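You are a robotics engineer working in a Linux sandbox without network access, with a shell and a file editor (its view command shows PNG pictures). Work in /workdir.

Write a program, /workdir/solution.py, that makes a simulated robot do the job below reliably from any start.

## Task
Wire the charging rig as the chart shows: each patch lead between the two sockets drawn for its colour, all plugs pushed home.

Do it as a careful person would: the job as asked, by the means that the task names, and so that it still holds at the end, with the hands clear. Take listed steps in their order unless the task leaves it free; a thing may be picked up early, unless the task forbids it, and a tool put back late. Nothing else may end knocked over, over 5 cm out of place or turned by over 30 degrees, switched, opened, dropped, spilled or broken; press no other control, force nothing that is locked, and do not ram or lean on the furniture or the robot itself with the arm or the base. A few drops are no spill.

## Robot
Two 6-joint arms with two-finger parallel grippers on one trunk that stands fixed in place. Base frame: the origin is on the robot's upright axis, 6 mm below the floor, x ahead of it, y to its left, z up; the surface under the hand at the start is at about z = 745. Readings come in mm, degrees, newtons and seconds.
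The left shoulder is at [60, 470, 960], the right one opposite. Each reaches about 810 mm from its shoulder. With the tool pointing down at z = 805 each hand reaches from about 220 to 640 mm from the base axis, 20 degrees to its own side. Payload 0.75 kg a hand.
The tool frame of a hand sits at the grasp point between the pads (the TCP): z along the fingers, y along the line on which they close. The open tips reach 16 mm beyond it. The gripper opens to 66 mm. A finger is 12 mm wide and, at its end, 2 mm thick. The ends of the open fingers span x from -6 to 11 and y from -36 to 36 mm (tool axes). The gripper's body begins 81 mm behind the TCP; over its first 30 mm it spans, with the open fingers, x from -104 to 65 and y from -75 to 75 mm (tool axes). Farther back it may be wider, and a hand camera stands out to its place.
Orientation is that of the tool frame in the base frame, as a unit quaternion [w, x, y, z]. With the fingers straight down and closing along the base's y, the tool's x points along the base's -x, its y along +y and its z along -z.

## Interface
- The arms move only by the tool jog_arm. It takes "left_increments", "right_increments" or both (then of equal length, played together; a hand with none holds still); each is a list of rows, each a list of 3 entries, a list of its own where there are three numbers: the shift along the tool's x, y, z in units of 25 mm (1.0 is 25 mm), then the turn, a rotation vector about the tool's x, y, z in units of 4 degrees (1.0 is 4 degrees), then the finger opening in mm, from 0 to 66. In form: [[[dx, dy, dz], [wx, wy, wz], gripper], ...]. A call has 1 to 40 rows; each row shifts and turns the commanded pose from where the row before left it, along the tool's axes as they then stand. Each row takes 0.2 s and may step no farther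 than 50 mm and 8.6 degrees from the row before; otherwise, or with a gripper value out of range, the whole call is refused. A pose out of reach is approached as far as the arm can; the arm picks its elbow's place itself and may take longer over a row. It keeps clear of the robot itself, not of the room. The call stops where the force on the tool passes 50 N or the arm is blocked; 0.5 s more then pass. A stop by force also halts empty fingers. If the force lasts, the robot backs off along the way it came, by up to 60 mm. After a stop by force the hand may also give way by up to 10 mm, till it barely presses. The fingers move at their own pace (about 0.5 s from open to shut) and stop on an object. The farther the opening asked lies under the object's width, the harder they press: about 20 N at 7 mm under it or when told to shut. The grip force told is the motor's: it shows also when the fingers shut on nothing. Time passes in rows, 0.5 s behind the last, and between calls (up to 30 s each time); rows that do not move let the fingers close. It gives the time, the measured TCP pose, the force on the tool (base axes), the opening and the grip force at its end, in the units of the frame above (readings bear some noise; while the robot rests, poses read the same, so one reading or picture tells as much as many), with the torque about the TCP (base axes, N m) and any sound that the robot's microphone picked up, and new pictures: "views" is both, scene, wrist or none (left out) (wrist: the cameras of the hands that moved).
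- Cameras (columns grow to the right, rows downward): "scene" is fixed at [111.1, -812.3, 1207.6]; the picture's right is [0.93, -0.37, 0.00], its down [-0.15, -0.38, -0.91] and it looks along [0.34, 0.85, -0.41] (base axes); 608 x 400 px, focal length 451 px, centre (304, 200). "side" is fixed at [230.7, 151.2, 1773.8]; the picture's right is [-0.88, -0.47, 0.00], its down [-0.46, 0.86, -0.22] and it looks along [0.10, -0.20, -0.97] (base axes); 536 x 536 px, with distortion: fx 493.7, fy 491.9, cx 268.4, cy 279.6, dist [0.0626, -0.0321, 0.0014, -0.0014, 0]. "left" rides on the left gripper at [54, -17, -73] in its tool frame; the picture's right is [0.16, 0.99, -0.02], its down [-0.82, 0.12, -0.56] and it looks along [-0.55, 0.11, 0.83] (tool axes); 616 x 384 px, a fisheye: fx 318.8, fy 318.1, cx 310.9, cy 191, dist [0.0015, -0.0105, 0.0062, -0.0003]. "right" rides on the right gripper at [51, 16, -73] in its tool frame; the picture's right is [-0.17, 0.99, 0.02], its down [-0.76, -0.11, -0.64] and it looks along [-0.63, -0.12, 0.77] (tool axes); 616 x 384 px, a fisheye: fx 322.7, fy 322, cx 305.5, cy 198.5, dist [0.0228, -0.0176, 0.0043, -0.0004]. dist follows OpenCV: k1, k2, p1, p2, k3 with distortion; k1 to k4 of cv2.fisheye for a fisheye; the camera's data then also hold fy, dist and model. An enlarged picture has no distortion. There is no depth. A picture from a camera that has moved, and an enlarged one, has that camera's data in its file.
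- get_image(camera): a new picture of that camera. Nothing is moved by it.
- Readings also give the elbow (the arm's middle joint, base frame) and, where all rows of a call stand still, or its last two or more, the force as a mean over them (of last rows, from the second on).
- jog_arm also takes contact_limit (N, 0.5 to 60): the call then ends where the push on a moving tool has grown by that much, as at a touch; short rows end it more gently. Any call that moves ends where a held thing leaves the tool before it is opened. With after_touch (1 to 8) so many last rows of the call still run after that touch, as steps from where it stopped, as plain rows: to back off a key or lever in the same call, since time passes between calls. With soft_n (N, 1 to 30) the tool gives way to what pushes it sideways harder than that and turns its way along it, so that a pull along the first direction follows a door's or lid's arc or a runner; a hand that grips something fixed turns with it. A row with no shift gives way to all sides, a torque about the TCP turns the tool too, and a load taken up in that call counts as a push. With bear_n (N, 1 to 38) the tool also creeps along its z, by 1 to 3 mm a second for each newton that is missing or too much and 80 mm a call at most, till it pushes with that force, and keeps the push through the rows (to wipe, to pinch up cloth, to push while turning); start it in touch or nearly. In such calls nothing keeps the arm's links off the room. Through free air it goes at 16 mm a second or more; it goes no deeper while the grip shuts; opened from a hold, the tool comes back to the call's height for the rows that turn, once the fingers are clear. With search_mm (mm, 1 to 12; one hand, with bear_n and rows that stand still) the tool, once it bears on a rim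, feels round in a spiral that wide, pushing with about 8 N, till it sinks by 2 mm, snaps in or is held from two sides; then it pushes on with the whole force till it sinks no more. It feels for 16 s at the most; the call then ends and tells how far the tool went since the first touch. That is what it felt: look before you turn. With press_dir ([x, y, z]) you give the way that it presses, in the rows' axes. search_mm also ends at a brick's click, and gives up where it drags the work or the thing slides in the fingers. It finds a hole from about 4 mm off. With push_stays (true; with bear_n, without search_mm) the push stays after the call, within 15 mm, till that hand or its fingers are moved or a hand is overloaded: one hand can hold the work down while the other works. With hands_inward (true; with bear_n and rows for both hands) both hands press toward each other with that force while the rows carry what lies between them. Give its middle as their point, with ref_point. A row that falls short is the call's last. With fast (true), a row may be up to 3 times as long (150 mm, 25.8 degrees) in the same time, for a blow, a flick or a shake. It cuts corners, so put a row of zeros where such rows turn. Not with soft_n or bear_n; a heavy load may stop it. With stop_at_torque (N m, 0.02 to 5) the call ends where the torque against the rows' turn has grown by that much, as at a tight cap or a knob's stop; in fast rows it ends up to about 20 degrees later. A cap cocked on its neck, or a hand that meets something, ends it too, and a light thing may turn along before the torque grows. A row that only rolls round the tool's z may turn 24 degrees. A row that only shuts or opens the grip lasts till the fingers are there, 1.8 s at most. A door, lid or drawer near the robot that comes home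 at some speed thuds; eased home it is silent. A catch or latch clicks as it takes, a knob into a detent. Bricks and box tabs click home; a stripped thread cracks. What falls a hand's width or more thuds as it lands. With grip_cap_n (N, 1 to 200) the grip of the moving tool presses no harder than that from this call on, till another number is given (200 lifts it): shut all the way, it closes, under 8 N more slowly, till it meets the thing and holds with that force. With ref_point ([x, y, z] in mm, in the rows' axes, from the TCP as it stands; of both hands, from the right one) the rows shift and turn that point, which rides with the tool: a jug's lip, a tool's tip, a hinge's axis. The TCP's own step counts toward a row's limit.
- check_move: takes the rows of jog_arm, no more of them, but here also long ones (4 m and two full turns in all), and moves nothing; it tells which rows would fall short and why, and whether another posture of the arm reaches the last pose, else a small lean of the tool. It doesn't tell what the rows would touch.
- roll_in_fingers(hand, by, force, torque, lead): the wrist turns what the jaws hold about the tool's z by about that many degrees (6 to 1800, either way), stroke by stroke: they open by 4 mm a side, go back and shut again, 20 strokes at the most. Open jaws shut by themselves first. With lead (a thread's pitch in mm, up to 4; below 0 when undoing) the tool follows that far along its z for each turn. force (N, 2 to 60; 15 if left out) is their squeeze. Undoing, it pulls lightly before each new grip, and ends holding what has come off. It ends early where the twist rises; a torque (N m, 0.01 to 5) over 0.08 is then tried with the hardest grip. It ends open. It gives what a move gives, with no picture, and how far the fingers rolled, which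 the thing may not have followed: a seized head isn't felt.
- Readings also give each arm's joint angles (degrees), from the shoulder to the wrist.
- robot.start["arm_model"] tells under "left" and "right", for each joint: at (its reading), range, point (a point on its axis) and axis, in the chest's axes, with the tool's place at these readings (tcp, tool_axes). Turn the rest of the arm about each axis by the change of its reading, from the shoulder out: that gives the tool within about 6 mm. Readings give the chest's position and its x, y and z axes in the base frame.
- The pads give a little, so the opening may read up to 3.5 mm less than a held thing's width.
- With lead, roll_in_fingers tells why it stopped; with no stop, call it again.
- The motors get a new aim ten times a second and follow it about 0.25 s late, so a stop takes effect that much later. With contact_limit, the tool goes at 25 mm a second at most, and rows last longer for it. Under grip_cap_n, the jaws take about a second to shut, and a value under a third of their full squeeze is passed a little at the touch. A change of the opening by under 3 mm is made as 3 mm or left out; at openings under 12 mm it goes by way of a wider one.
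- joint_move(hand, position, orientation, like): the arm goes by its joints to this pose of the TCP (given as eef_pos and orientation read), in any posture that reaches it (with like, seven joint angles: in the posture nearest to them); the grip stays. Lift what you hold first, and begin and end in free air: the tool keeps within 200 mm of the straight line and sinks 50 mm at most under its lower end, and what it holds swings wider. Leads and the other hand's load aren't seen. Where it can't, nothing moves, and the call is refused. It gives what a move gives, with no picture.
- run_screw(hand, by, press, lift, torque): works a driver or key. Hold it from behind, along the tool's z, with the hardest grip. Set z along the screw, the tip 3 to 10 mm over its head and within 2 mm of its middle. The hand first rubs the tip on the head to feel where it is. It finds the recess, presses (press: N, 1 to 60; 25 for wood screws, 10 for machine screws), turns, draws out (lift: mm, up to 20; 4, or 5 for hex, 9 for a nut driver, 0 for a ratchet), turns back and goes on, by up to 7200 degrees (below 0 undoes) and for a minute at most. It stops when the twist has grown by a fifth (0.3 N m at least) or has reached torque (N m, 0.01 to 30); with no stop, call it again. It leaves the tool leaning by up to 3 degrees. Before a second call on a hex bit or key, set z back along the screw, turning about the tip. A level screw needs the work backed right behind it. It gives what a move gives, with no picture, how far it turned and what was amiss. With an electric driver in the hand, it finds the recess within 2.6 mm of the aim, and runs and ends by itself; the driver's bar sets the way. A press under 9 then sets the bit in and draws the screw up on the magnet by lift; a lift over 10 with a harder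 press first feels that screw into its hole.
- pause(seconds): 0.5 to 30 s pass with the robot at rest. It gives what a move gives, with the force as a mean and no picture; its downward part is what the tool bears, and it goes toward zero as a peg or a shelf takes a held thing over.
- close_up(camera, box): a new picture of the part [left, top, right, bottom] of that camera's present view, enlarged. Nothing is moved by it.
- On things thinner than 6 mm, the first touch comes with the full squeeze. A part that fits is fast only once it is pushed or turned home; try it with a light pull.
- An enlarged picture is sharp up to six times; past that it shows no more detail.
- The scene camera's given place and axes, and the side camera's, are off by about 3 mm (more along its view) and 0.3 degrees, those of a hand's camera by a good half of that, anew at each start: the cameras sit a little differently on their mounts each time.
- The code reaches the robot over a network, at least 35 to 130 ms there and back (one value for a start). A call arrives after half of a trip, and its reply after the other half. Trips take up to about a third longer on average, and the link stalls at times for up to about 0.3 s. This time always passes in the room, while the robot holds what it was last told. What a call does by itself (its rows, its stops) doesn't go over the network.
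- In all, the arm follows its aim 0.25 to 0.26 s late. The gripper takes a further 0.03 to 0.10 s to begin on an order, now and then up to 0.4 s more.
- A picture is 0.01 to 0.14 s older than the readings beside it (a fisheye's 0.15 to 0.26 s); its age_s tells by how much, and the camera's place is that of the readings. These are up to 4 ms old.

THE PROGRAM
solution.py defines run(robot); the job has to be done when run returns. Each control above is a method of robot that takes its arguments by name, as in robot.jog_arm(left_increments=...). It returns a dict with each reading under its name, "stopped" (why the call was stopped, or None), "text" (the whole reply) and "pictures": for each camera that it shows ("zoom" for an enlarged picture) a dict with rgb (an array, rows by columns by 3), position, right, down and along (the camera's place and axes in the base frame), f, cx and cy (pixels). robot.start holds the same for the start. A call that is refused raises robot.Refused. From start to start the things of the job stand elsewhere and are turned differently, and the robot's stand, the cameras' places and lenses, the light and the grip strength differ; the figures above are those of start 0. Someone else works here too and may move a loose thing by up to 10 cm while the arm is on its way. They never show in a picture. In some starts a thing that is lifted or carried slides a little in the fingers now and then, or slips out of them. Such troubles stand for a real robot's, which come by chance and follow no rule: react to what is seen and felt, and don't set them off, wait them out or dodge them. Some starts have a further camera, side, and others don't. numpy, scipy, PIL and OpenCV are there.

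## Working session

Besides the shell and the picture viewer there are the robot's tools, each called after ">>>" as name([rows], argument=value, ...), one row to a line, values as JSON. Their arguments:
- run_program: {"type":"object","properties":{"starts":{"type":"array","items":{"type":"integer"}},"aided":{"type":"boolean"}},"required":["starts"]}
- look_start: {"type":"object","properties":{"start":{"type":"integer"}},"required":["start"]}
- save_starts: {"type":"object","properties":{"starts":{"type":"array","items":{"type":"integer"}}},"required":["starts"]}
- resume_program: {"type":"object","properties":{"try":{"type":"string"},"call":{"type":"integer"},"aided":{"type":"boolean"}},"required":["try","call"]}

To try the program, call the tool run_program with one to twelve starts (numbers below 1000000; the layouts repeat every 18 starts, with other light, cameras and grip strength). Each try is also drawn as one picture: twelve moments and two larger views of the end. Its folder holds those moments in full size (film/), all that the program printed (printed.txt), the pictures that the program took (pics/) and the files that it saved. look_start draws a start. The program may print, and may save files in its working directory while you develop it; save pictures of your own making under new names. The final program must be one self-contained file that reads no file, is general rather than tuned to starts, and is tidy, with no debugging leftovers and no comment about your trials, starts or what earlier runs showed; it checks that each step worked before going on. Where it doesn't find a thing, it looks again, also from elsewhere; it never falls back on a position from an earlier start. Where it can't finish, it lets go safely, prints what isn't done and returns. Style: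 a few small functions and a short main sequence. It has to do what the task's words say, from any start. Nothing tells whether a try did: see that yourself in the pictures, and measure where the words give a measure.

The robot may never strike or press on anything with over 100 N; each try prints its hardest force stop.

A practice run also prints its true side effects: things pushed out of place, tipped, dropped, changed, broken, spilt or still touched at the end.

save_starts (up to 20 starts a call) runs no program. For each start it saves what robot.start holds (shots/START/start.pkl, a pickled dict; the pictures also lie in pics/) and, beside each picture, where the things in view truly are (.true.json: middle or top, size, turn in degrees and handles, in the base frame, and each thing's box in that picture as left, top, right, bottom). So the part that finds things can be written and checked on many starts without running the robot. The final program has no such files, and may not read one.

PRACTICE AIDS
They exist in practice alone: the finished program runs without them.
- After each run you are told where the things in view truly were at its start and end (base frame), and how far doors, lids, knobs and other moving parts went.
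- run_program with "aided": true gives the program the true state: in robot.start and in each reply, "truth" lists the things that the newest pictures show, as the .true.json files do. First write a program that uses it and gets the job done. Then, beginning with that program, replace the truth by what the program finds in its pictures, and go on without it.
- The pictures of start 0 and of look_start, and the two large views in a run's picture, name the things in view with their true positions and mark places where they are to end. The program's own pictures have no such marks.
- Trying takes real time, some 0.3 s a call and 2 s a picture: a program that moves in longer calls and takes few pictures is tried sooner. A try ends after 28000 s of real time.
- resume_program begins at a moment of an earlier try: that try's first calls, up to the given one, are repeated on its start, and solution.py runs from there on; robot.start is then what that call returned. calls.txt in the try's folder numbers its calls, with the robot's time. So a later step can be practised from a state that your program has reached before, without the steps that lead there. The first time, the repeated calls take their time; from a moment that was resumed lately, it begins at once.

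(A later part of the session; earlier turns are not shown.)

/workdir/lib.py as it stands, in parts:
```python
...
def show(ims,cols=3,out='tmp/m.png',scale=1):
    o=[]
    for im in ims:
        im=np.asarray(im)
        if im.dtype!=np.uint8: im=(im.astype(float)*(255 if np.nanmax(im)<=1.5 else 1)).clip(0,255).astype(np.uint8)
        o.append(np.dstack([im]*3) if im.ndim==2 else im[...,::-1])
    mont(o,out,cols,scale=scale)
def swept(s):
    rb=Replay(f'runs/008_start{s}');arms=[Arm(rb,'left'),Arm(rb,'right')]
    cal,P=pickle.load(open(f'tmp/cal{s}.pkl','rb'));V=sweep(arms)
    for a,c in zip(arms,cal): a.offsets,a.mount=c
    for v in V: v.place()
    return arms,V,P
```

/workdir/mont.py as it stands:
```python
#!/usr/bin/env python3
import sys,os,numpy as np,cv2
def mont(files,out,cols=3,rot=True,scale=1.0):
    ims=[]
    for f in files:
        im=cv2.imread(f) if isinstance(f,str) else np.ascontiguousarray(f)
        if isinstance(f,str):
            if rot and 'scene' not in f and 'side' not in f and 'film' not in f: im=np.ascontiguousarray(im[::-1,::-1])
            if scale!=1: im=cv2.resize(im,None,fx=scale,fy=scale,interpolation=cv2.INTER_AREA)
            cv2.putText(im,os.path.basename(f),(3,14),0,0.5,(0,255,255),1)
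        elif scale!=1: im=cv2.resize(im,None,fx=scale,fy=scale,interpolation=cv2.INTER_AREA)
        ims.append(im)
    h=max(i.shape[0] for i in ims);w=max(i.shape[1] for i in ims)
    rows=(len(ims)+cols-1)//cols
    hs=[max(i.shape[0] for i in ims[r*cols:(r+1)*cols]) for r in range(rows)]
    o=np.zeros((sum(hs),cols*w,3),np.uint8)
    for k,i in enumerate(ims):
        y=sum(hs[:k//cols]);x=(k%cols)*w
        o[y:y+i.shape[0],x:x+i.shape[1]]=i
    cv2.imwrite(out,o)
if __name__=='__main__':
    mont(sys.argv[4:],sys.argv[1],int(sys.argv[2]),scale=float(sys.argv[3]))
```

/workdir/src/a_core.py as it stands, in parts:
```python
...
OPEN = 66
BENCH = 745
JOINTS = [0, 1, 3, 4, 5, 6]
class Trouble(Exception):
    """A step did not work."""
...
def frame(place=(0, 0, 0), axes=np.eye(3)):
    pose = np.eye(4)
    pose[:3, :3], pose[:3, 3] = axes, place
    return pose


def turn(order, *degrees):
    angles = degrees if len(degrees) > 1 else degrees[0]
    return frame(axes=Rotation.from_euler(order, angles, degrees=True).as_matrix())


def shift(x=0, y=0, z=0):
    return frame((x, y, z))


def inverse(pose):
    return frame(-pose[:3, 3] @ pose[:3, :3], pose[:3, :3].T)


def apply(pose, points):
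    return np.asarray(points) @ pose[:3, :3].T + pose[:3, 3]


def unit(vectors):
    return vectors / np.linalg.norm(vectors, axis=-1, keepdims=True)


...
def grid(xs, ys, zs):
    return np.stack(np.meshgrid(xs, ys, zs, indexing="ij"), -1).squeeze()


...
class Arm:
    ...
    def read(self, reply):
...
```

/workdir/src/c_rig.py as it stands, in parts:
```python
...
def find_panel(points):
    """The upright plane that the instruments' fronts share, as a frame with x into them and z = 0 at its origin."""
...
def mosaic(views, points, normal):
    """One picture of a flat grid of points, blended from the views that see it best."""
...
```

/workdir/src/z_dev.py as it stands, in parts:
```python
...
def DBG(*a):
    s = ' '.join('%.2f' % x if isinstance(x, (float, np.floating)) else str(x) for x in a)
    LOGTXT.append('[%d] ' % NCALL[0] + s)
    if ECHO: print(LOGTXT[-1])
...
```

View /workdir/tmp/m.png

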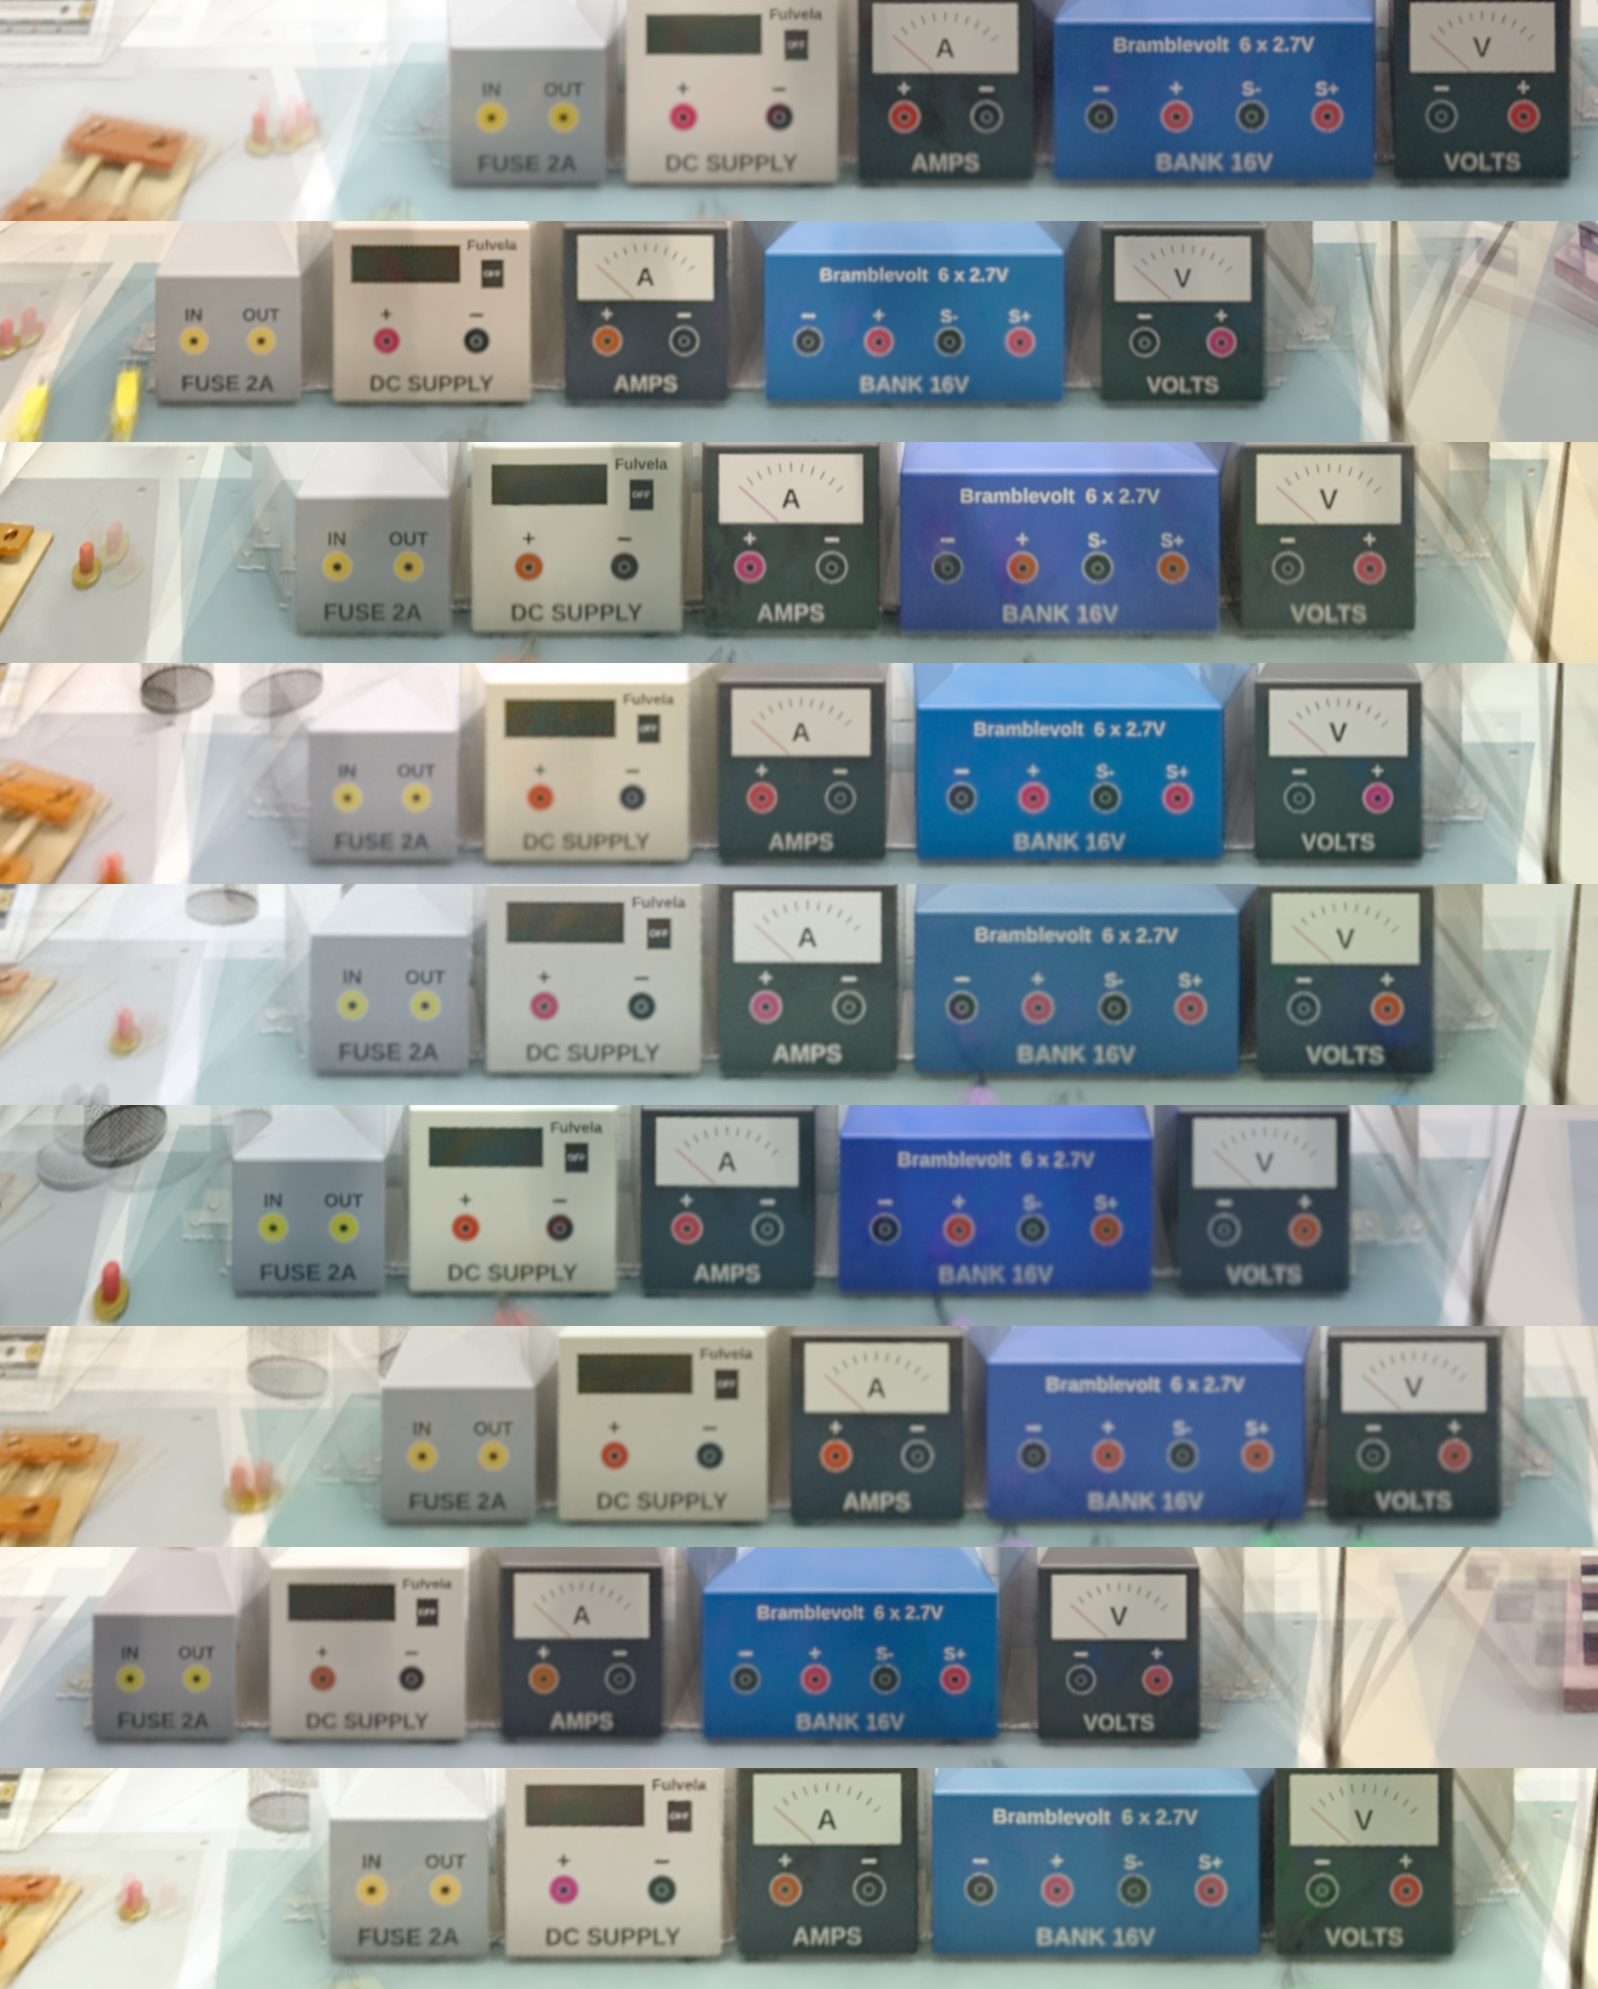

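```bash
cd /workdir; cat >> src/c_rig.py <<'E'


def roundness(image, radius):
    """For each pixel, the share of the contrast near it that depends on the distance from it alone."""
    rings = np.hypot(*np.ogrid[-radius:radius + 1, -radius:radius + 1]).round()
    disc = (rings <= radius) / np.count_nonzero(rings <= radius)
    mean = cv2.filter2D(image, -1, disc)
    whole = cv2.filter2D(image ** 2, -1, disc) - mean ** 2
    radial = sum((cv2.filter2D(image, -1, (rings == r) / (rings == r).sum()) - mean) ** 2 * disc[rings == r].sum()
                 for r in range(radius + 1))
    return radial.sum(2) / (whole.sum(2) + 1e-3)


def row_of_rings(image, radius, slack):
    """Rows and columns of the twelve rings that stand in one line, from left to right."""
    score = roundness(image, radius)
    peaks = np.argwhere((score == ndimage.maximum_filter(score, 2 * radius)) & (score > 0.3))
    peaks = peaks[np.argsort(-score[tuple(peaks.T)])]
    rows = [peaks[np.abs(peaks[:, 0] - row) <= slack] for row in peaks[:, 0]]
    best = max(rows, key=lambda row: score[tuple(row.T)].sum(), default=[])
    DBG("rings", score[tuple(np.transpose(best))] if len(best) else None)
    if len(best) < 12:
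        raise Trouble("not all twelve sockets are in sight")
    return best[np.argsort(best[:12, 1])]


def find_sockets(views, points):
    panel = find_panel(points)
    face = apply(panel, grid([0], np.arange(600, -600, -0.5), BENCH + np.arange(80, 0, -0.5)).swapaxes(0, 1))
    rings = row_of_rings(mosaic(views, face, panel[:3, 0]), 22, 6)
    return [frame(face[row, column], panel[:3, :3]) for row, column in rings]
E
cat > t3.py <<'E'
from lib import *
ims=[]
for s in range(9):
    arms,V,P=swept(s);S=find_sockets(V,P)
    tr=arms[0].robot.start['truth'];pl=[t for t in tr if 'plug' in t['name']]
    if s==0: print(pl[0])
    z=np.median([t['centre'][2] for t in pl]);sz=np.mean([k[2,3] for k in S])
    print(s,'socket z',sz,'above plug',sz-z,pl[0]['size'],np.linalg.norm(S[6][:3,3]-S[9][:3,3]),S[0][:2,3],S[-1][:2,3])
    mid=(S[0]+S[-1])/2;Q=apply(inverse(mid),P);Q=Q[(Q[:,0]>60)&(abs(Q[:,1])<330)&(Q[:,2]>40)]
    c=np.median(Q,0);fit=least_squares(lambda k:Q[:,0]-k[0]-k[1]*Q[:,1]-k[2]*Q[:,2],[c[0],0,0],loss='soft_l1').x
    print('   chart',len(Q),c,fit,np.percentile(Q,[2,98],axis=0).ravel())
    g=grid([0],np.arange(300,-300,-.75),np.arange(300,40,-.75)).swapaxes(0,1);g[...,0]=fit[0]+g[...,1:]@fit[1:]
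    ims.append(mosaic(V,apply(mid,g),mid[:3,0]))
show(ims,2)
E
time python t3.py
```

```text
[36] panel 228 239 516.48 -4.15
[36] rings [0.97 0.97 0.95 0.94 0.94 0.93 0.93 0.92 0.91 0.91 0.87 0.86]
{'name': 'red patch plug', 'centre': [471.0, 149.0, 752.0], 'size': [12.0, 12.0, 55.0], 'yaw': -73.0, 'tilt': 90, 'foot_top_z': [745.0, 758.0]}
0 socket z 791.625 above plug 39.625 [12.0, 12.0, 55.0] 133.00093984630334 [533.21 230.39] [ 489.25 -375.01]
   chart 39 [248.22 -81.78 152.63] [164.75   0.03   0.55] [ 223.4  -252.1   101.38  285.74   90.22  205.92]
[36] panel 313 323 507.22 -4.55
[36] rings [0.97 0.96 0.94 0.94 0.94 0.93 0.93 0.92 0.92 0.9  0.9  0.87 0.42 0.32]
1 socket z 789.3749999999999 above plug 41.374999999999886 [11.0, 11.0, 52.0] 124.5010040120159 [539.4  404.72] [ 491.49 -197.88]
   chart 43 [ 264.56 -165.07  173.79] [176.96   0.05   0.56] [ 223.94 -260.1    86.83  297.78   61.22  225.86]
[36] panel 176 180 459.29 -0.05
[36] rings [0.97 0.96 0.93 0.93 0.92 0.91 0.91 0.9  0.9  0.9  0.85 0.85]
2 socket z 786.5833333333334 above plug 37.58333333333337 [12.0, 12.0, 55.0] 132.5 [459.55 322.  ] [ 459.05 -285.5 ]
   chart 40 [ 299.26 -105.28  125.5 ] [229.84   0.07   0.59] [ 227.21 -217.29   59.78  341.43  112.92  200.41]
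[36] panel 238 248 556.44 2.45
[36] rings [0.98 0.97 0.96 0.95 0.95 0.93 0.93 0.92 0.92 0.91 0.88 0.88]
3 socket z 781.0 above plug 36.0 [12.0, 12.0, 53.0] 127.0 [542.95 315.71] [ 568.82 -289.74]
   chart 28 [ 295.86 -174.6   151.14] [188.37  -0.11   0.6 ] [ 257.3  -261.23  111.23  348.34  124.06  226.44]
[36] panel 278 288 562.99 -1.79
[36] rings [0.97 0.97 0.92 0.92 0.92 0.91 0.91 0.91 0.9  0.9  0.86 0.85 0.38 0.3 ]
4 socket z 787.9166666666669 above plug 37.916666666666856 [12.0, 12.0, 56.0] 134.50092936481892 [572.75 312.85] [ 553.76 -295.86]
   chart 23 [261.83 -93.58 167.  ] [163.94  -0.12   0.57] [ 211.1  -179.06   96.5   310.85  195.02  222.04]
[36] panel 191 198 513.56 2.40
[36] rings [0.97 0.97 0.95 0.94 0.94 0.93 0.93 0.91 0.9  0.87 0.84 0.82 0.74 0.34 0.34]
5 socket z 787.4583333333331 above plug 40.458333333333144 [12.0, 12.0, 54.0] 130.0 [498.48 359.18] [ 523.93 -247.28]
   chart 68 [298.78 -74.94 154.77] [220.42   0.24   0.58] [ 245.91 -199.     73.47  351.9   127.01  201.54]
[36] panel 240 271 567.26 -0.13
[36] rings [0.98 0.97 0.94 0.94 0.94 0.93 0.93 0.93 0.92 0.9  0.88 0.86 0.49 0.4  0.34 0.3 ]
6 socket z 784.0 above plug 37.0 [12.0, 12.0, 55.0] 131.5 [567.86 272.  ] [ 566.51 -335.5 ]
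   chart 60 [278.36 -58.74 130.69] [190.77  -0.27   0.59] [ 214.64 -168.59   69.16  356.87  160.39  214.01]
[36] panel 211 216 536.11 1.80
[36] rings [0.97 0.96 0.96 0.95 0.94 0.93 0.92 0.92 0.91 0.88 0.86 0.85 0.43 0.32 0.31]
7 socket z 782.6666666666669 above plug 35.666666666666856 [11.0, 11.0, 51.0] 123.00000000000003 [522.15 443.28] [ 541.17 -160.42]
   chart 36 [ 312.5  -126.47  153.86] [213.34  -0.13   0.56] [ 256.93 -238.33   71.88  355.81   52.41  217.69]
[36] panel 260 271 548.73 -7.01
[36] rings [0.98 0.97 0.94 0.94 0.93 0.93 0.92 0.91 0.91 0.9  0.87 0.87 0.32]
8 socket z 788.625 above plug 39.625 [12.0, 12.0, 57.0] 135.5009225060848 [585.52 299.25] [ 511.28 -304.71]
   chart 34 [264.98 -47.03 172.66] [167.2    0.     0.57] [ 230.02 -241.2   112.66  282.87  124.83  206.03]
real	0m29.707s
user	0m29.356s
sys	0m1.503s
```

View /workdir/tmp/m.png

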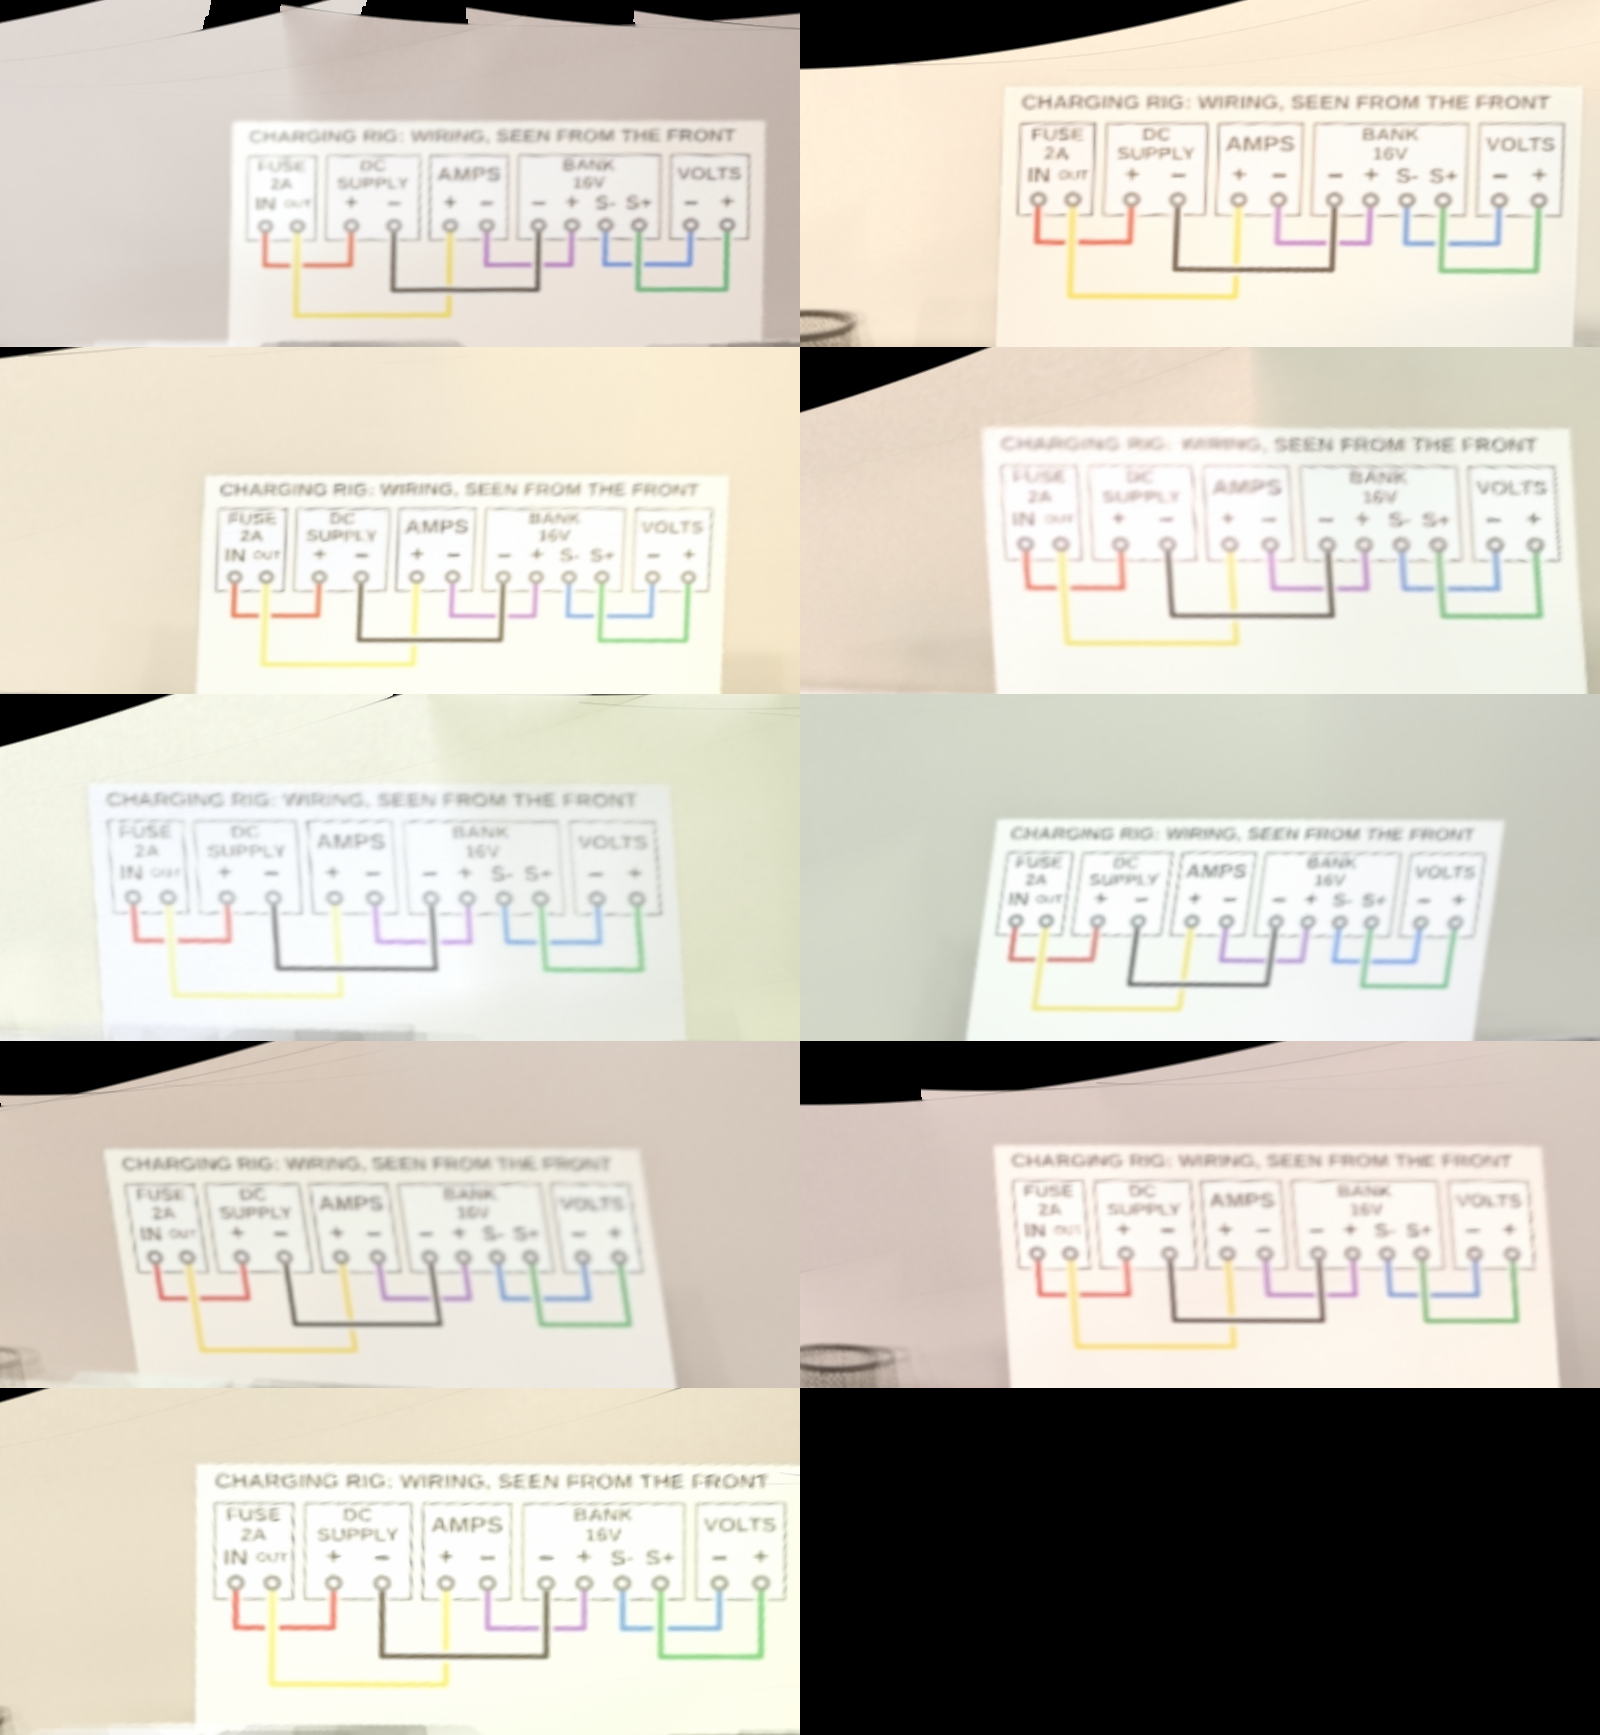

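```bash
cd /workdir; cat >> src/c_rig.py <<'E'


def chart_frame(points, sockets):
    """The card that leans behind the rig, as a frame in its middle with x into it."""
    middle = (sockets[0] + sockets[-1]) / 2
    local = apply(inverse(middle), points)
    local = local[(local[:, 0] > 100) & (np.abs(local[:, 1]) < 330) & (local[:, 2] > 40)]
    if len(local) < 8:
        raise Trouble("the chart is not in sight")

    def card(fit):
        return frame(np.median(local, 0)) @ turn("ZY", *fit[1:]) @ shift(fit[0])

    fit = least_squares(lambda fit: apply(inverse(card(fit)), local)[:, 0], [1, 1, 25], loss="cauchy", f_scale=2)
    return middle @ card(fit.x)


def read_chart(views, card):
    """For each colour, the numbers of the two sockets that the chart joins with it."""
    image = mosaic(views, apply(card, grid([0], np.arange(400, -400, -0.5), np.arange(150, -150, -0.5)).swapaxes(0, 1)),
                   card[:3, 0])
    inks = []
    for row, column in row_of_rings(image, 18, 10):
        across = image[row + 32:row + 52, column - 22:column + 23].mean(0) ** 2
        shade = 1 - across / np.percentile(across, 75, axis=0)
        inks.append(shade[12 + shade[12:-12].sum(1).argmax()])
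    likeness = unit(np.array(inks)) @ unit(1 - np.repeat(list(INKS.values()), 2, axis=0)).T
    sockets, ends = linear_sum_assignment(-likeness)
    DBG("chart", ends // 2, likeness[sockets, ends]); globals()["INK"] = np.array(inks)
    if likeness[sockets, ends].min() < 0.93:
        raise Trouble("the chart's colours are unclear")
    return {colour: list(sockets[ends // 2 == k]) for k, colour in enumerate(INKS)}
E
sed -i 's/^BENCH = 745/BENCH = 745\nINKS = {"red": (0.9, 0.2, 0.2), "yellow": (1.0, 0.85, 0.15), "black": (0.1, 0.1, 0.1),\n        "purple": (0.65, 0.25, 0.8), "blue": (0.2, 0.45, 0.9), "green": (0.15, 0.65, 0.3)}/' src/a_core.py
cat > t3.py <<'E'
from lib import *
import lib
ims=[];K=[]
for s in range(9):
    arms,V,P=swept(s);lib.ECHO=False;S=find_sockets(V,P);lib.ECHO=True
    read_chart(V,chart_frame(P,S));K.append(unit(lib.INK))
    mid=(S[0]+S[-1])/2
    g=grid(np.arange(10,-290,-.6),np.arange(470,-430,-.6),[-35])
    ims.append(mosaic(V,apply(mid,g),mid[:3,2]))
print(np.mean(K,0),np.std(K,0).max())
show(ims[1:],2,scale=.6)
E
time python t3.py
```

```text
[36] rings [0.8  0.79 0.79 0.78 0.78 0.75 0.73 0.71 0.62 0.59 0.53 0.51 0.4  0.37 0.34 0.33 0.33 0.32]
[36] chart [0 1 0 2 1 3 2 3 4 5 4 5] [0.99 1.   0.99 1.   1.   0.99 1.   0.99 1.   1.   1.   1.  ]
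[36] rings [0.85 0.84 0.83 0.83 0.82 0.8  0.77 0.75 0.7  0.69 0.59 0.58 0.42 0.41 0.38 0.37 0.34 0.33]
[36] chart [0 1 0 2 1 3 2 3 4 5 4 5] [1.   1.   1.   1.   1.   0.99 1.   0.99 0.99 0.99 0.99 1.  ]
[36] rings [0.84 0.83 0.82 0.8  0.78 0.77 0.71 0.68 0.65 0.64 0.52 0.51 0.39 0.38 0.34 0.31 0.31]
[36] chart [0 1 0 2 1 3 2 3 4 5 4 5] [0.99 1.   0.99 1.   1.   0.98 1.   0.98 0.99 0.99 0.99 0.99]
[36] rings [0.67 0.6  0.6  0.59 0.55 0.5  0.5  0.5  0.46 0.46 0.45 0.45 0.43 0.43 0.43 0.42 0.42 0.41 0.4  0.39 0.37 0.3 ]
[36] chart [0 3 0 1 5 2 2 5 3 4 1 4] [0.93 0.88 0.93 0.74 0.96 1.   1.   0.95 0.89 0.89 0.73 0.9 ]Traceback (most recent call last):
  File "/workdir/t3.py", line 6, in <module>
    read_chart(V,chart_frame(P,S));K.append(unit(lib.INK))
    ~~~~~~~~~~^^^^^^^^^^^^^^^^^^^^
  File "/workdir/src/c_rig.py", line 101, in read_chart
    raise Trouble("the chart's colours are unclear")
lib.Trouble: the chart's colours are unclear

real	0m33.646s
user	0m33.574s
sys	0m1.457s
```

View /workdir/tmp/m.png

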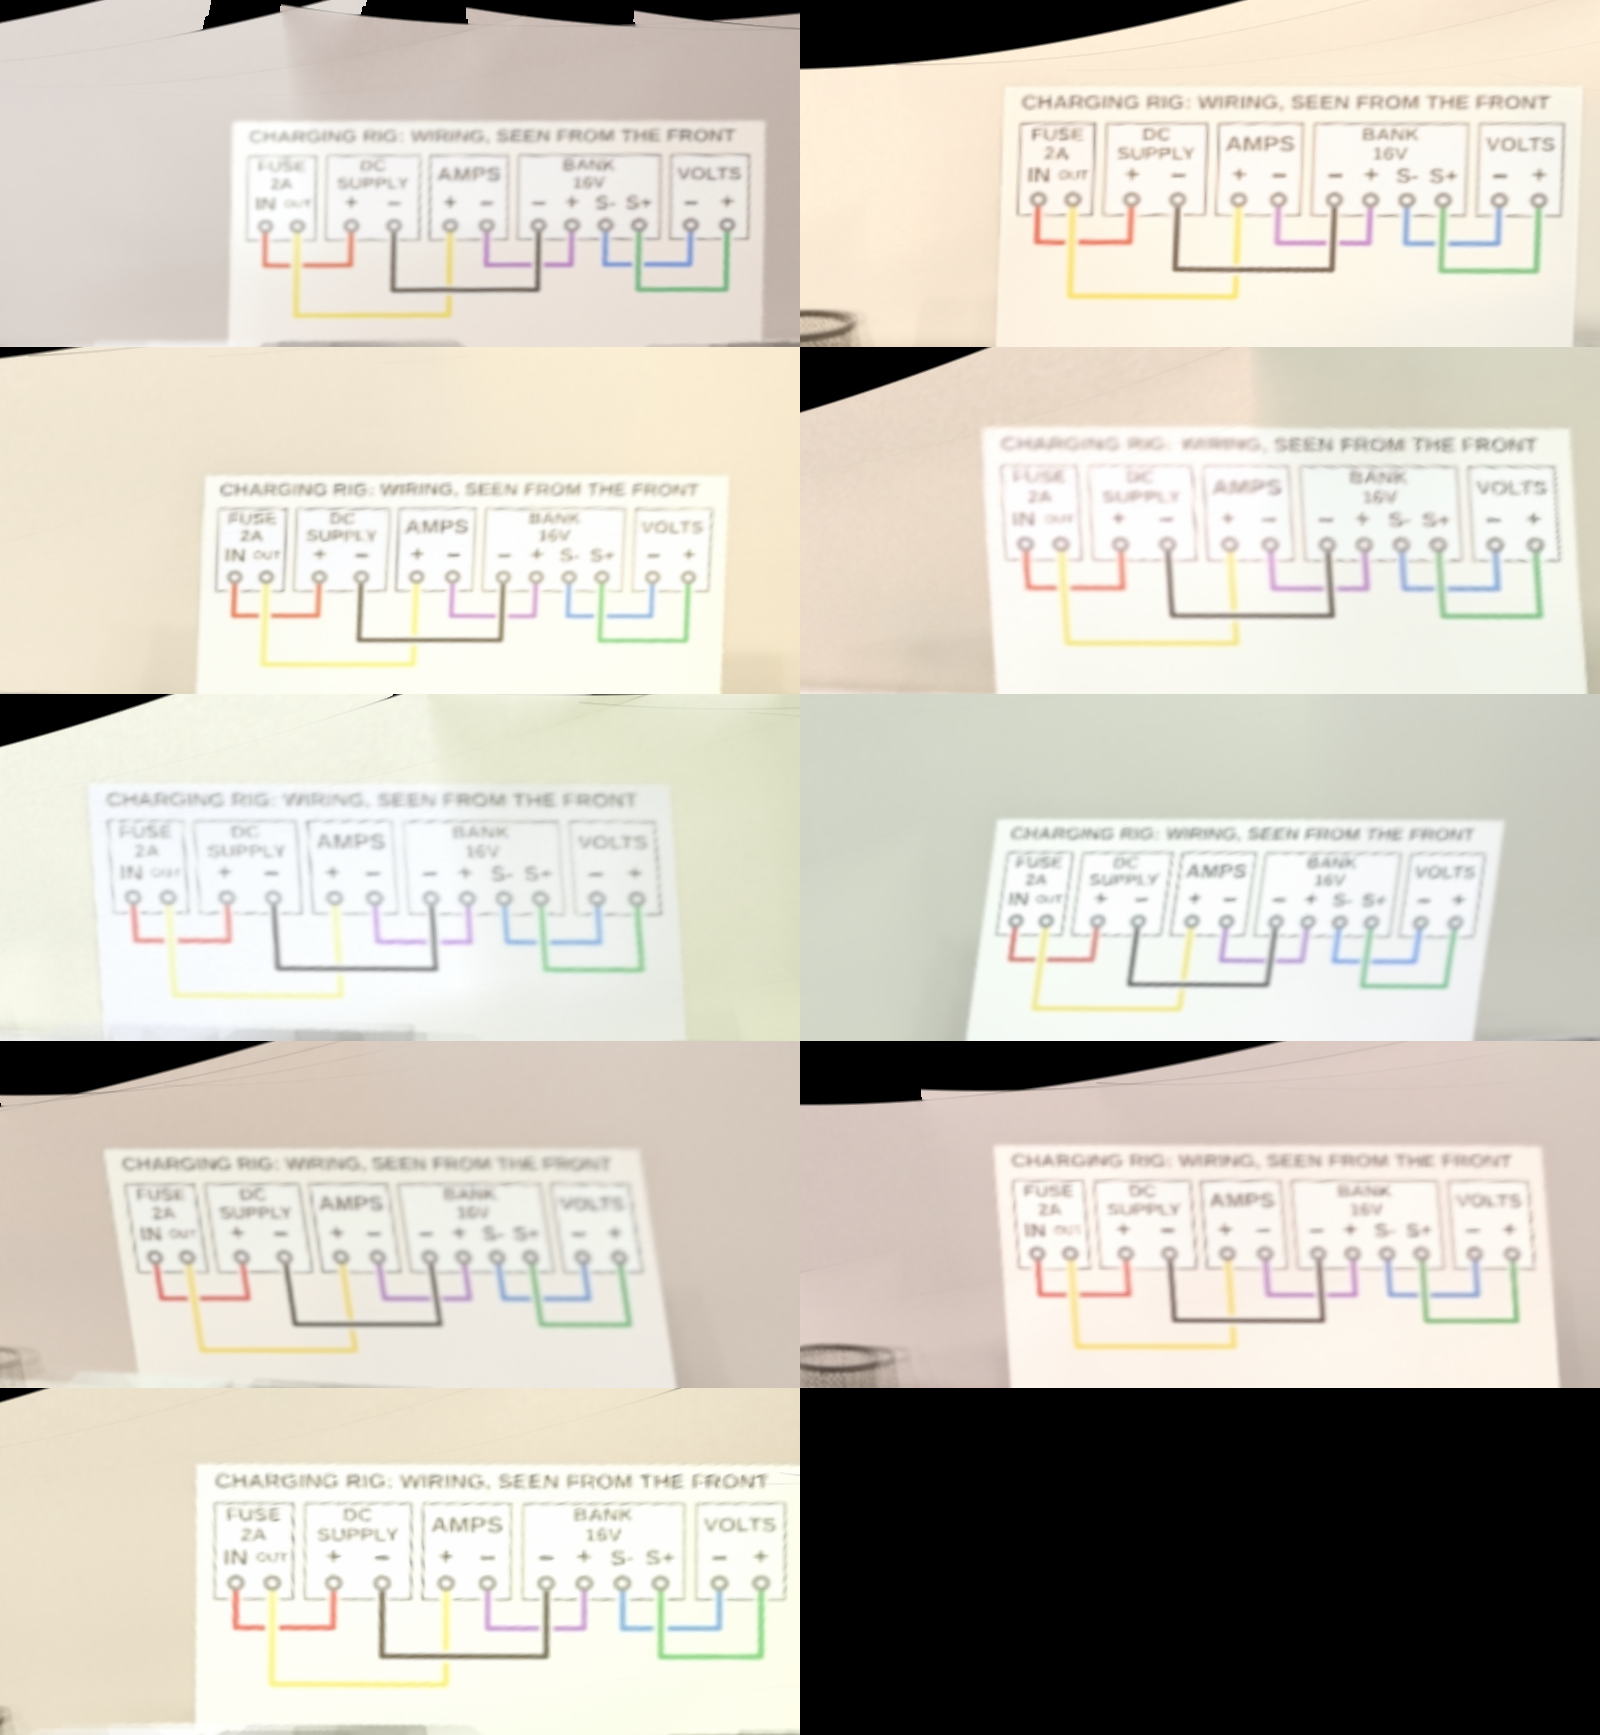

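```bash
cd /workdir; python - <<'E'
s=open('src/c_rig.py').read()
s=s.replace("key=lambda row: score[tuple(row.T)].sum()","key=lambda row: score[tuple(row[:12].T)].sum()").replace("row_of_rings(image, 18, 10)","row_of_rings(image, 17, 10)").replace("score[tuple(np.transpose(best))] if","score[tuple(np.transpose(best))][[0, 10, 11, min(12, len(best) - 1)]] if")
open('src/c_rig.py','w').write(s)
E
rm tmp/m.png; time python t3.py
```

```text
[36] rings [0.92 0.54 0.54 0.53]
[36] chart [1 0 5 1 3 2 0 4 2 5 4 3] [0.72 0.89 0.95 0.71 0.89 1.   0.88 0.86 1.   0.95 0.86 0.88]Traceback (most recent call last):
  File "/workdir/t3.py", line 6, in <module>
    read_chart(V,chart_frame(P,S));K.append(unit(lib.INK))
    ~~~~~~~~~~^^^^^^^^^^^^^^^^^^^^
  File "/workdir/src/c_rig.py", line 101, in read_chart
    raise Trouble("the chart's colours are unclear")
lib.Trouble: the chart's colours are unclear

real	0m7.204s
user	0m7.203s
sys	0m0.416s
```

View /workdir/tmp/m.png

```text
The path /workdir/tmp/m.png does not exist. Please provide a valid path.
```

```bash
cd /workdir; python - <<'E'
s=open('src/c_rig.py').read()
s=s.replace('''def row_of_rings(image, radius, slack):
    """Rows and columns of the twelve rings that stand in one line, from left to right."""
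    score = roundness(image, radius)
    peaks = np.argwhere((score == ndimage.maximum_filter(score, 2 * radius)) & (score > 0.3))''','''def row_of_twelve(score):
    """Rows and columns of the twelve best peaks that stand in one line, from left to right."""
    peaks = np.argwhere((score == ndimage.maximum_filter(score, 40)) & (score > 0.3))''').replace("<= slack]","<= 8]")
s=s.replace("row_of_rings(mosaic(views, face, panel[:3, 0]), 22, 6)","row_of_twelve(roundness(mosaic(views, face, panel[:3, 0]), 22))")
s=s.replace('''    inks = []
    for row, column in row_of_rings(image, 17, 10):''','''    ring = -np.exp(-(np.hypot(*np.ogrid[-20:21, -20:21]) - 10) ** 2 / 14).astype(np.float32)
    inks = []
    for row, column in row_of_twelve(cv2.matchTemplate(image.mean(2)[:-40], ring, cv2.TM_CCOEFF_NORMED)) + 20:''')
open('src/c_rig.py','w').write(s)
E
time python t3.py
```

```text
[36] rings [0.84 0.7  0.68 0.47]
[36] chart [0 1 0 2 1 3 2 3 4 5 4 5] [0.99 1.   0.99 1.   1.   0.99 1.   0.99 1.   1.   1.   1.  ]
[36] rings [0.94 0.78 0.77 0.43]
[36] chart [0 1 0 2 1 3 2 3 4 5 4 5] [1.   1.   1.   1.   1.   0.99 1.   0.99 0.99 0.99 0.99 1.  ]
[36] rings [0.87 0.69 0.69 0.44]
[36] chart [0 1 0 2 1 3 2 3 4 5 4 5] [0.99 1.   0.99 1.   1.   0.98 1.   0.98 0.99 0.99 0.99 0.99]
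[36] rings [0.91 0.77 0.74 0.36]
[36] chart [0 1 0 2 1 3 2 3 4 5 4 5] [1.   1.   1.   1.   1.   0.98 1.   0.98 0.98 0.99 0.98 0.99]
[36] rings [0.94 0.76 0.74 0.44]
[36] chart [0 1 0 2 1 3 2 3 4 5 4 5] [0.99 0.99 0.99 1.   0.99 0.99 1.   0.98 0.99 1.   0.99 1.  ]
[36] rings [0.84 0.7  0.69 0.49]
[36] chart [0 1 0 2 1 3 2 3 4 5 4 5] [0.98 0.99 0.98 1.   0.99 0.97 1.   0.97 0.99 1.   1.   1.  ]
[36] rings [0.9  0.74 0.73 0.48]
[36] chart [0 1 0 2 1 3 2 3 4 5 4 5] [0.99 1.   0.99 1.   1.   0.98 1.   0.97 0.99 0.99 0.99 0.99]
[36] rings [0.89 0.73 0.72 0.49]
[36] chart [0 1 0 2 1 3 2 3 4 5 4 5] [0.99 1.   0.99 1.   0.99 0.98 1.   0.98 0.98 0.99 0.98 0.99]
[36] rings [0.96 0.78 0.76 0.53]
[36] chart [0 1 0 2 1 3 2 3 4 5 4 5] [1.   1.   1.   1.   1.   0.99 1.   0.98 0.99 0.99 0.99 1.  ]
[[0.2  0.67 0.72]
 [0.07 0.17 0.98]
 [0.19 0.66 0.72]
 [0.55 0.58 0.6 ]
 [0.07 0.17 0.98]
 [0.49 0.79 0.37]
 [0.55 0.58 0.6 ]
 [0.5  0.78 0.37]
 [0.77 0.59 0.23]
 [0.67 0.36 0.65]
 [0.78 0.58 0.23]
 [0.68 0.36 0.64]] 0.06070673
real	1m4.242s
user	1m4.690s
sys	0m2.686s
```

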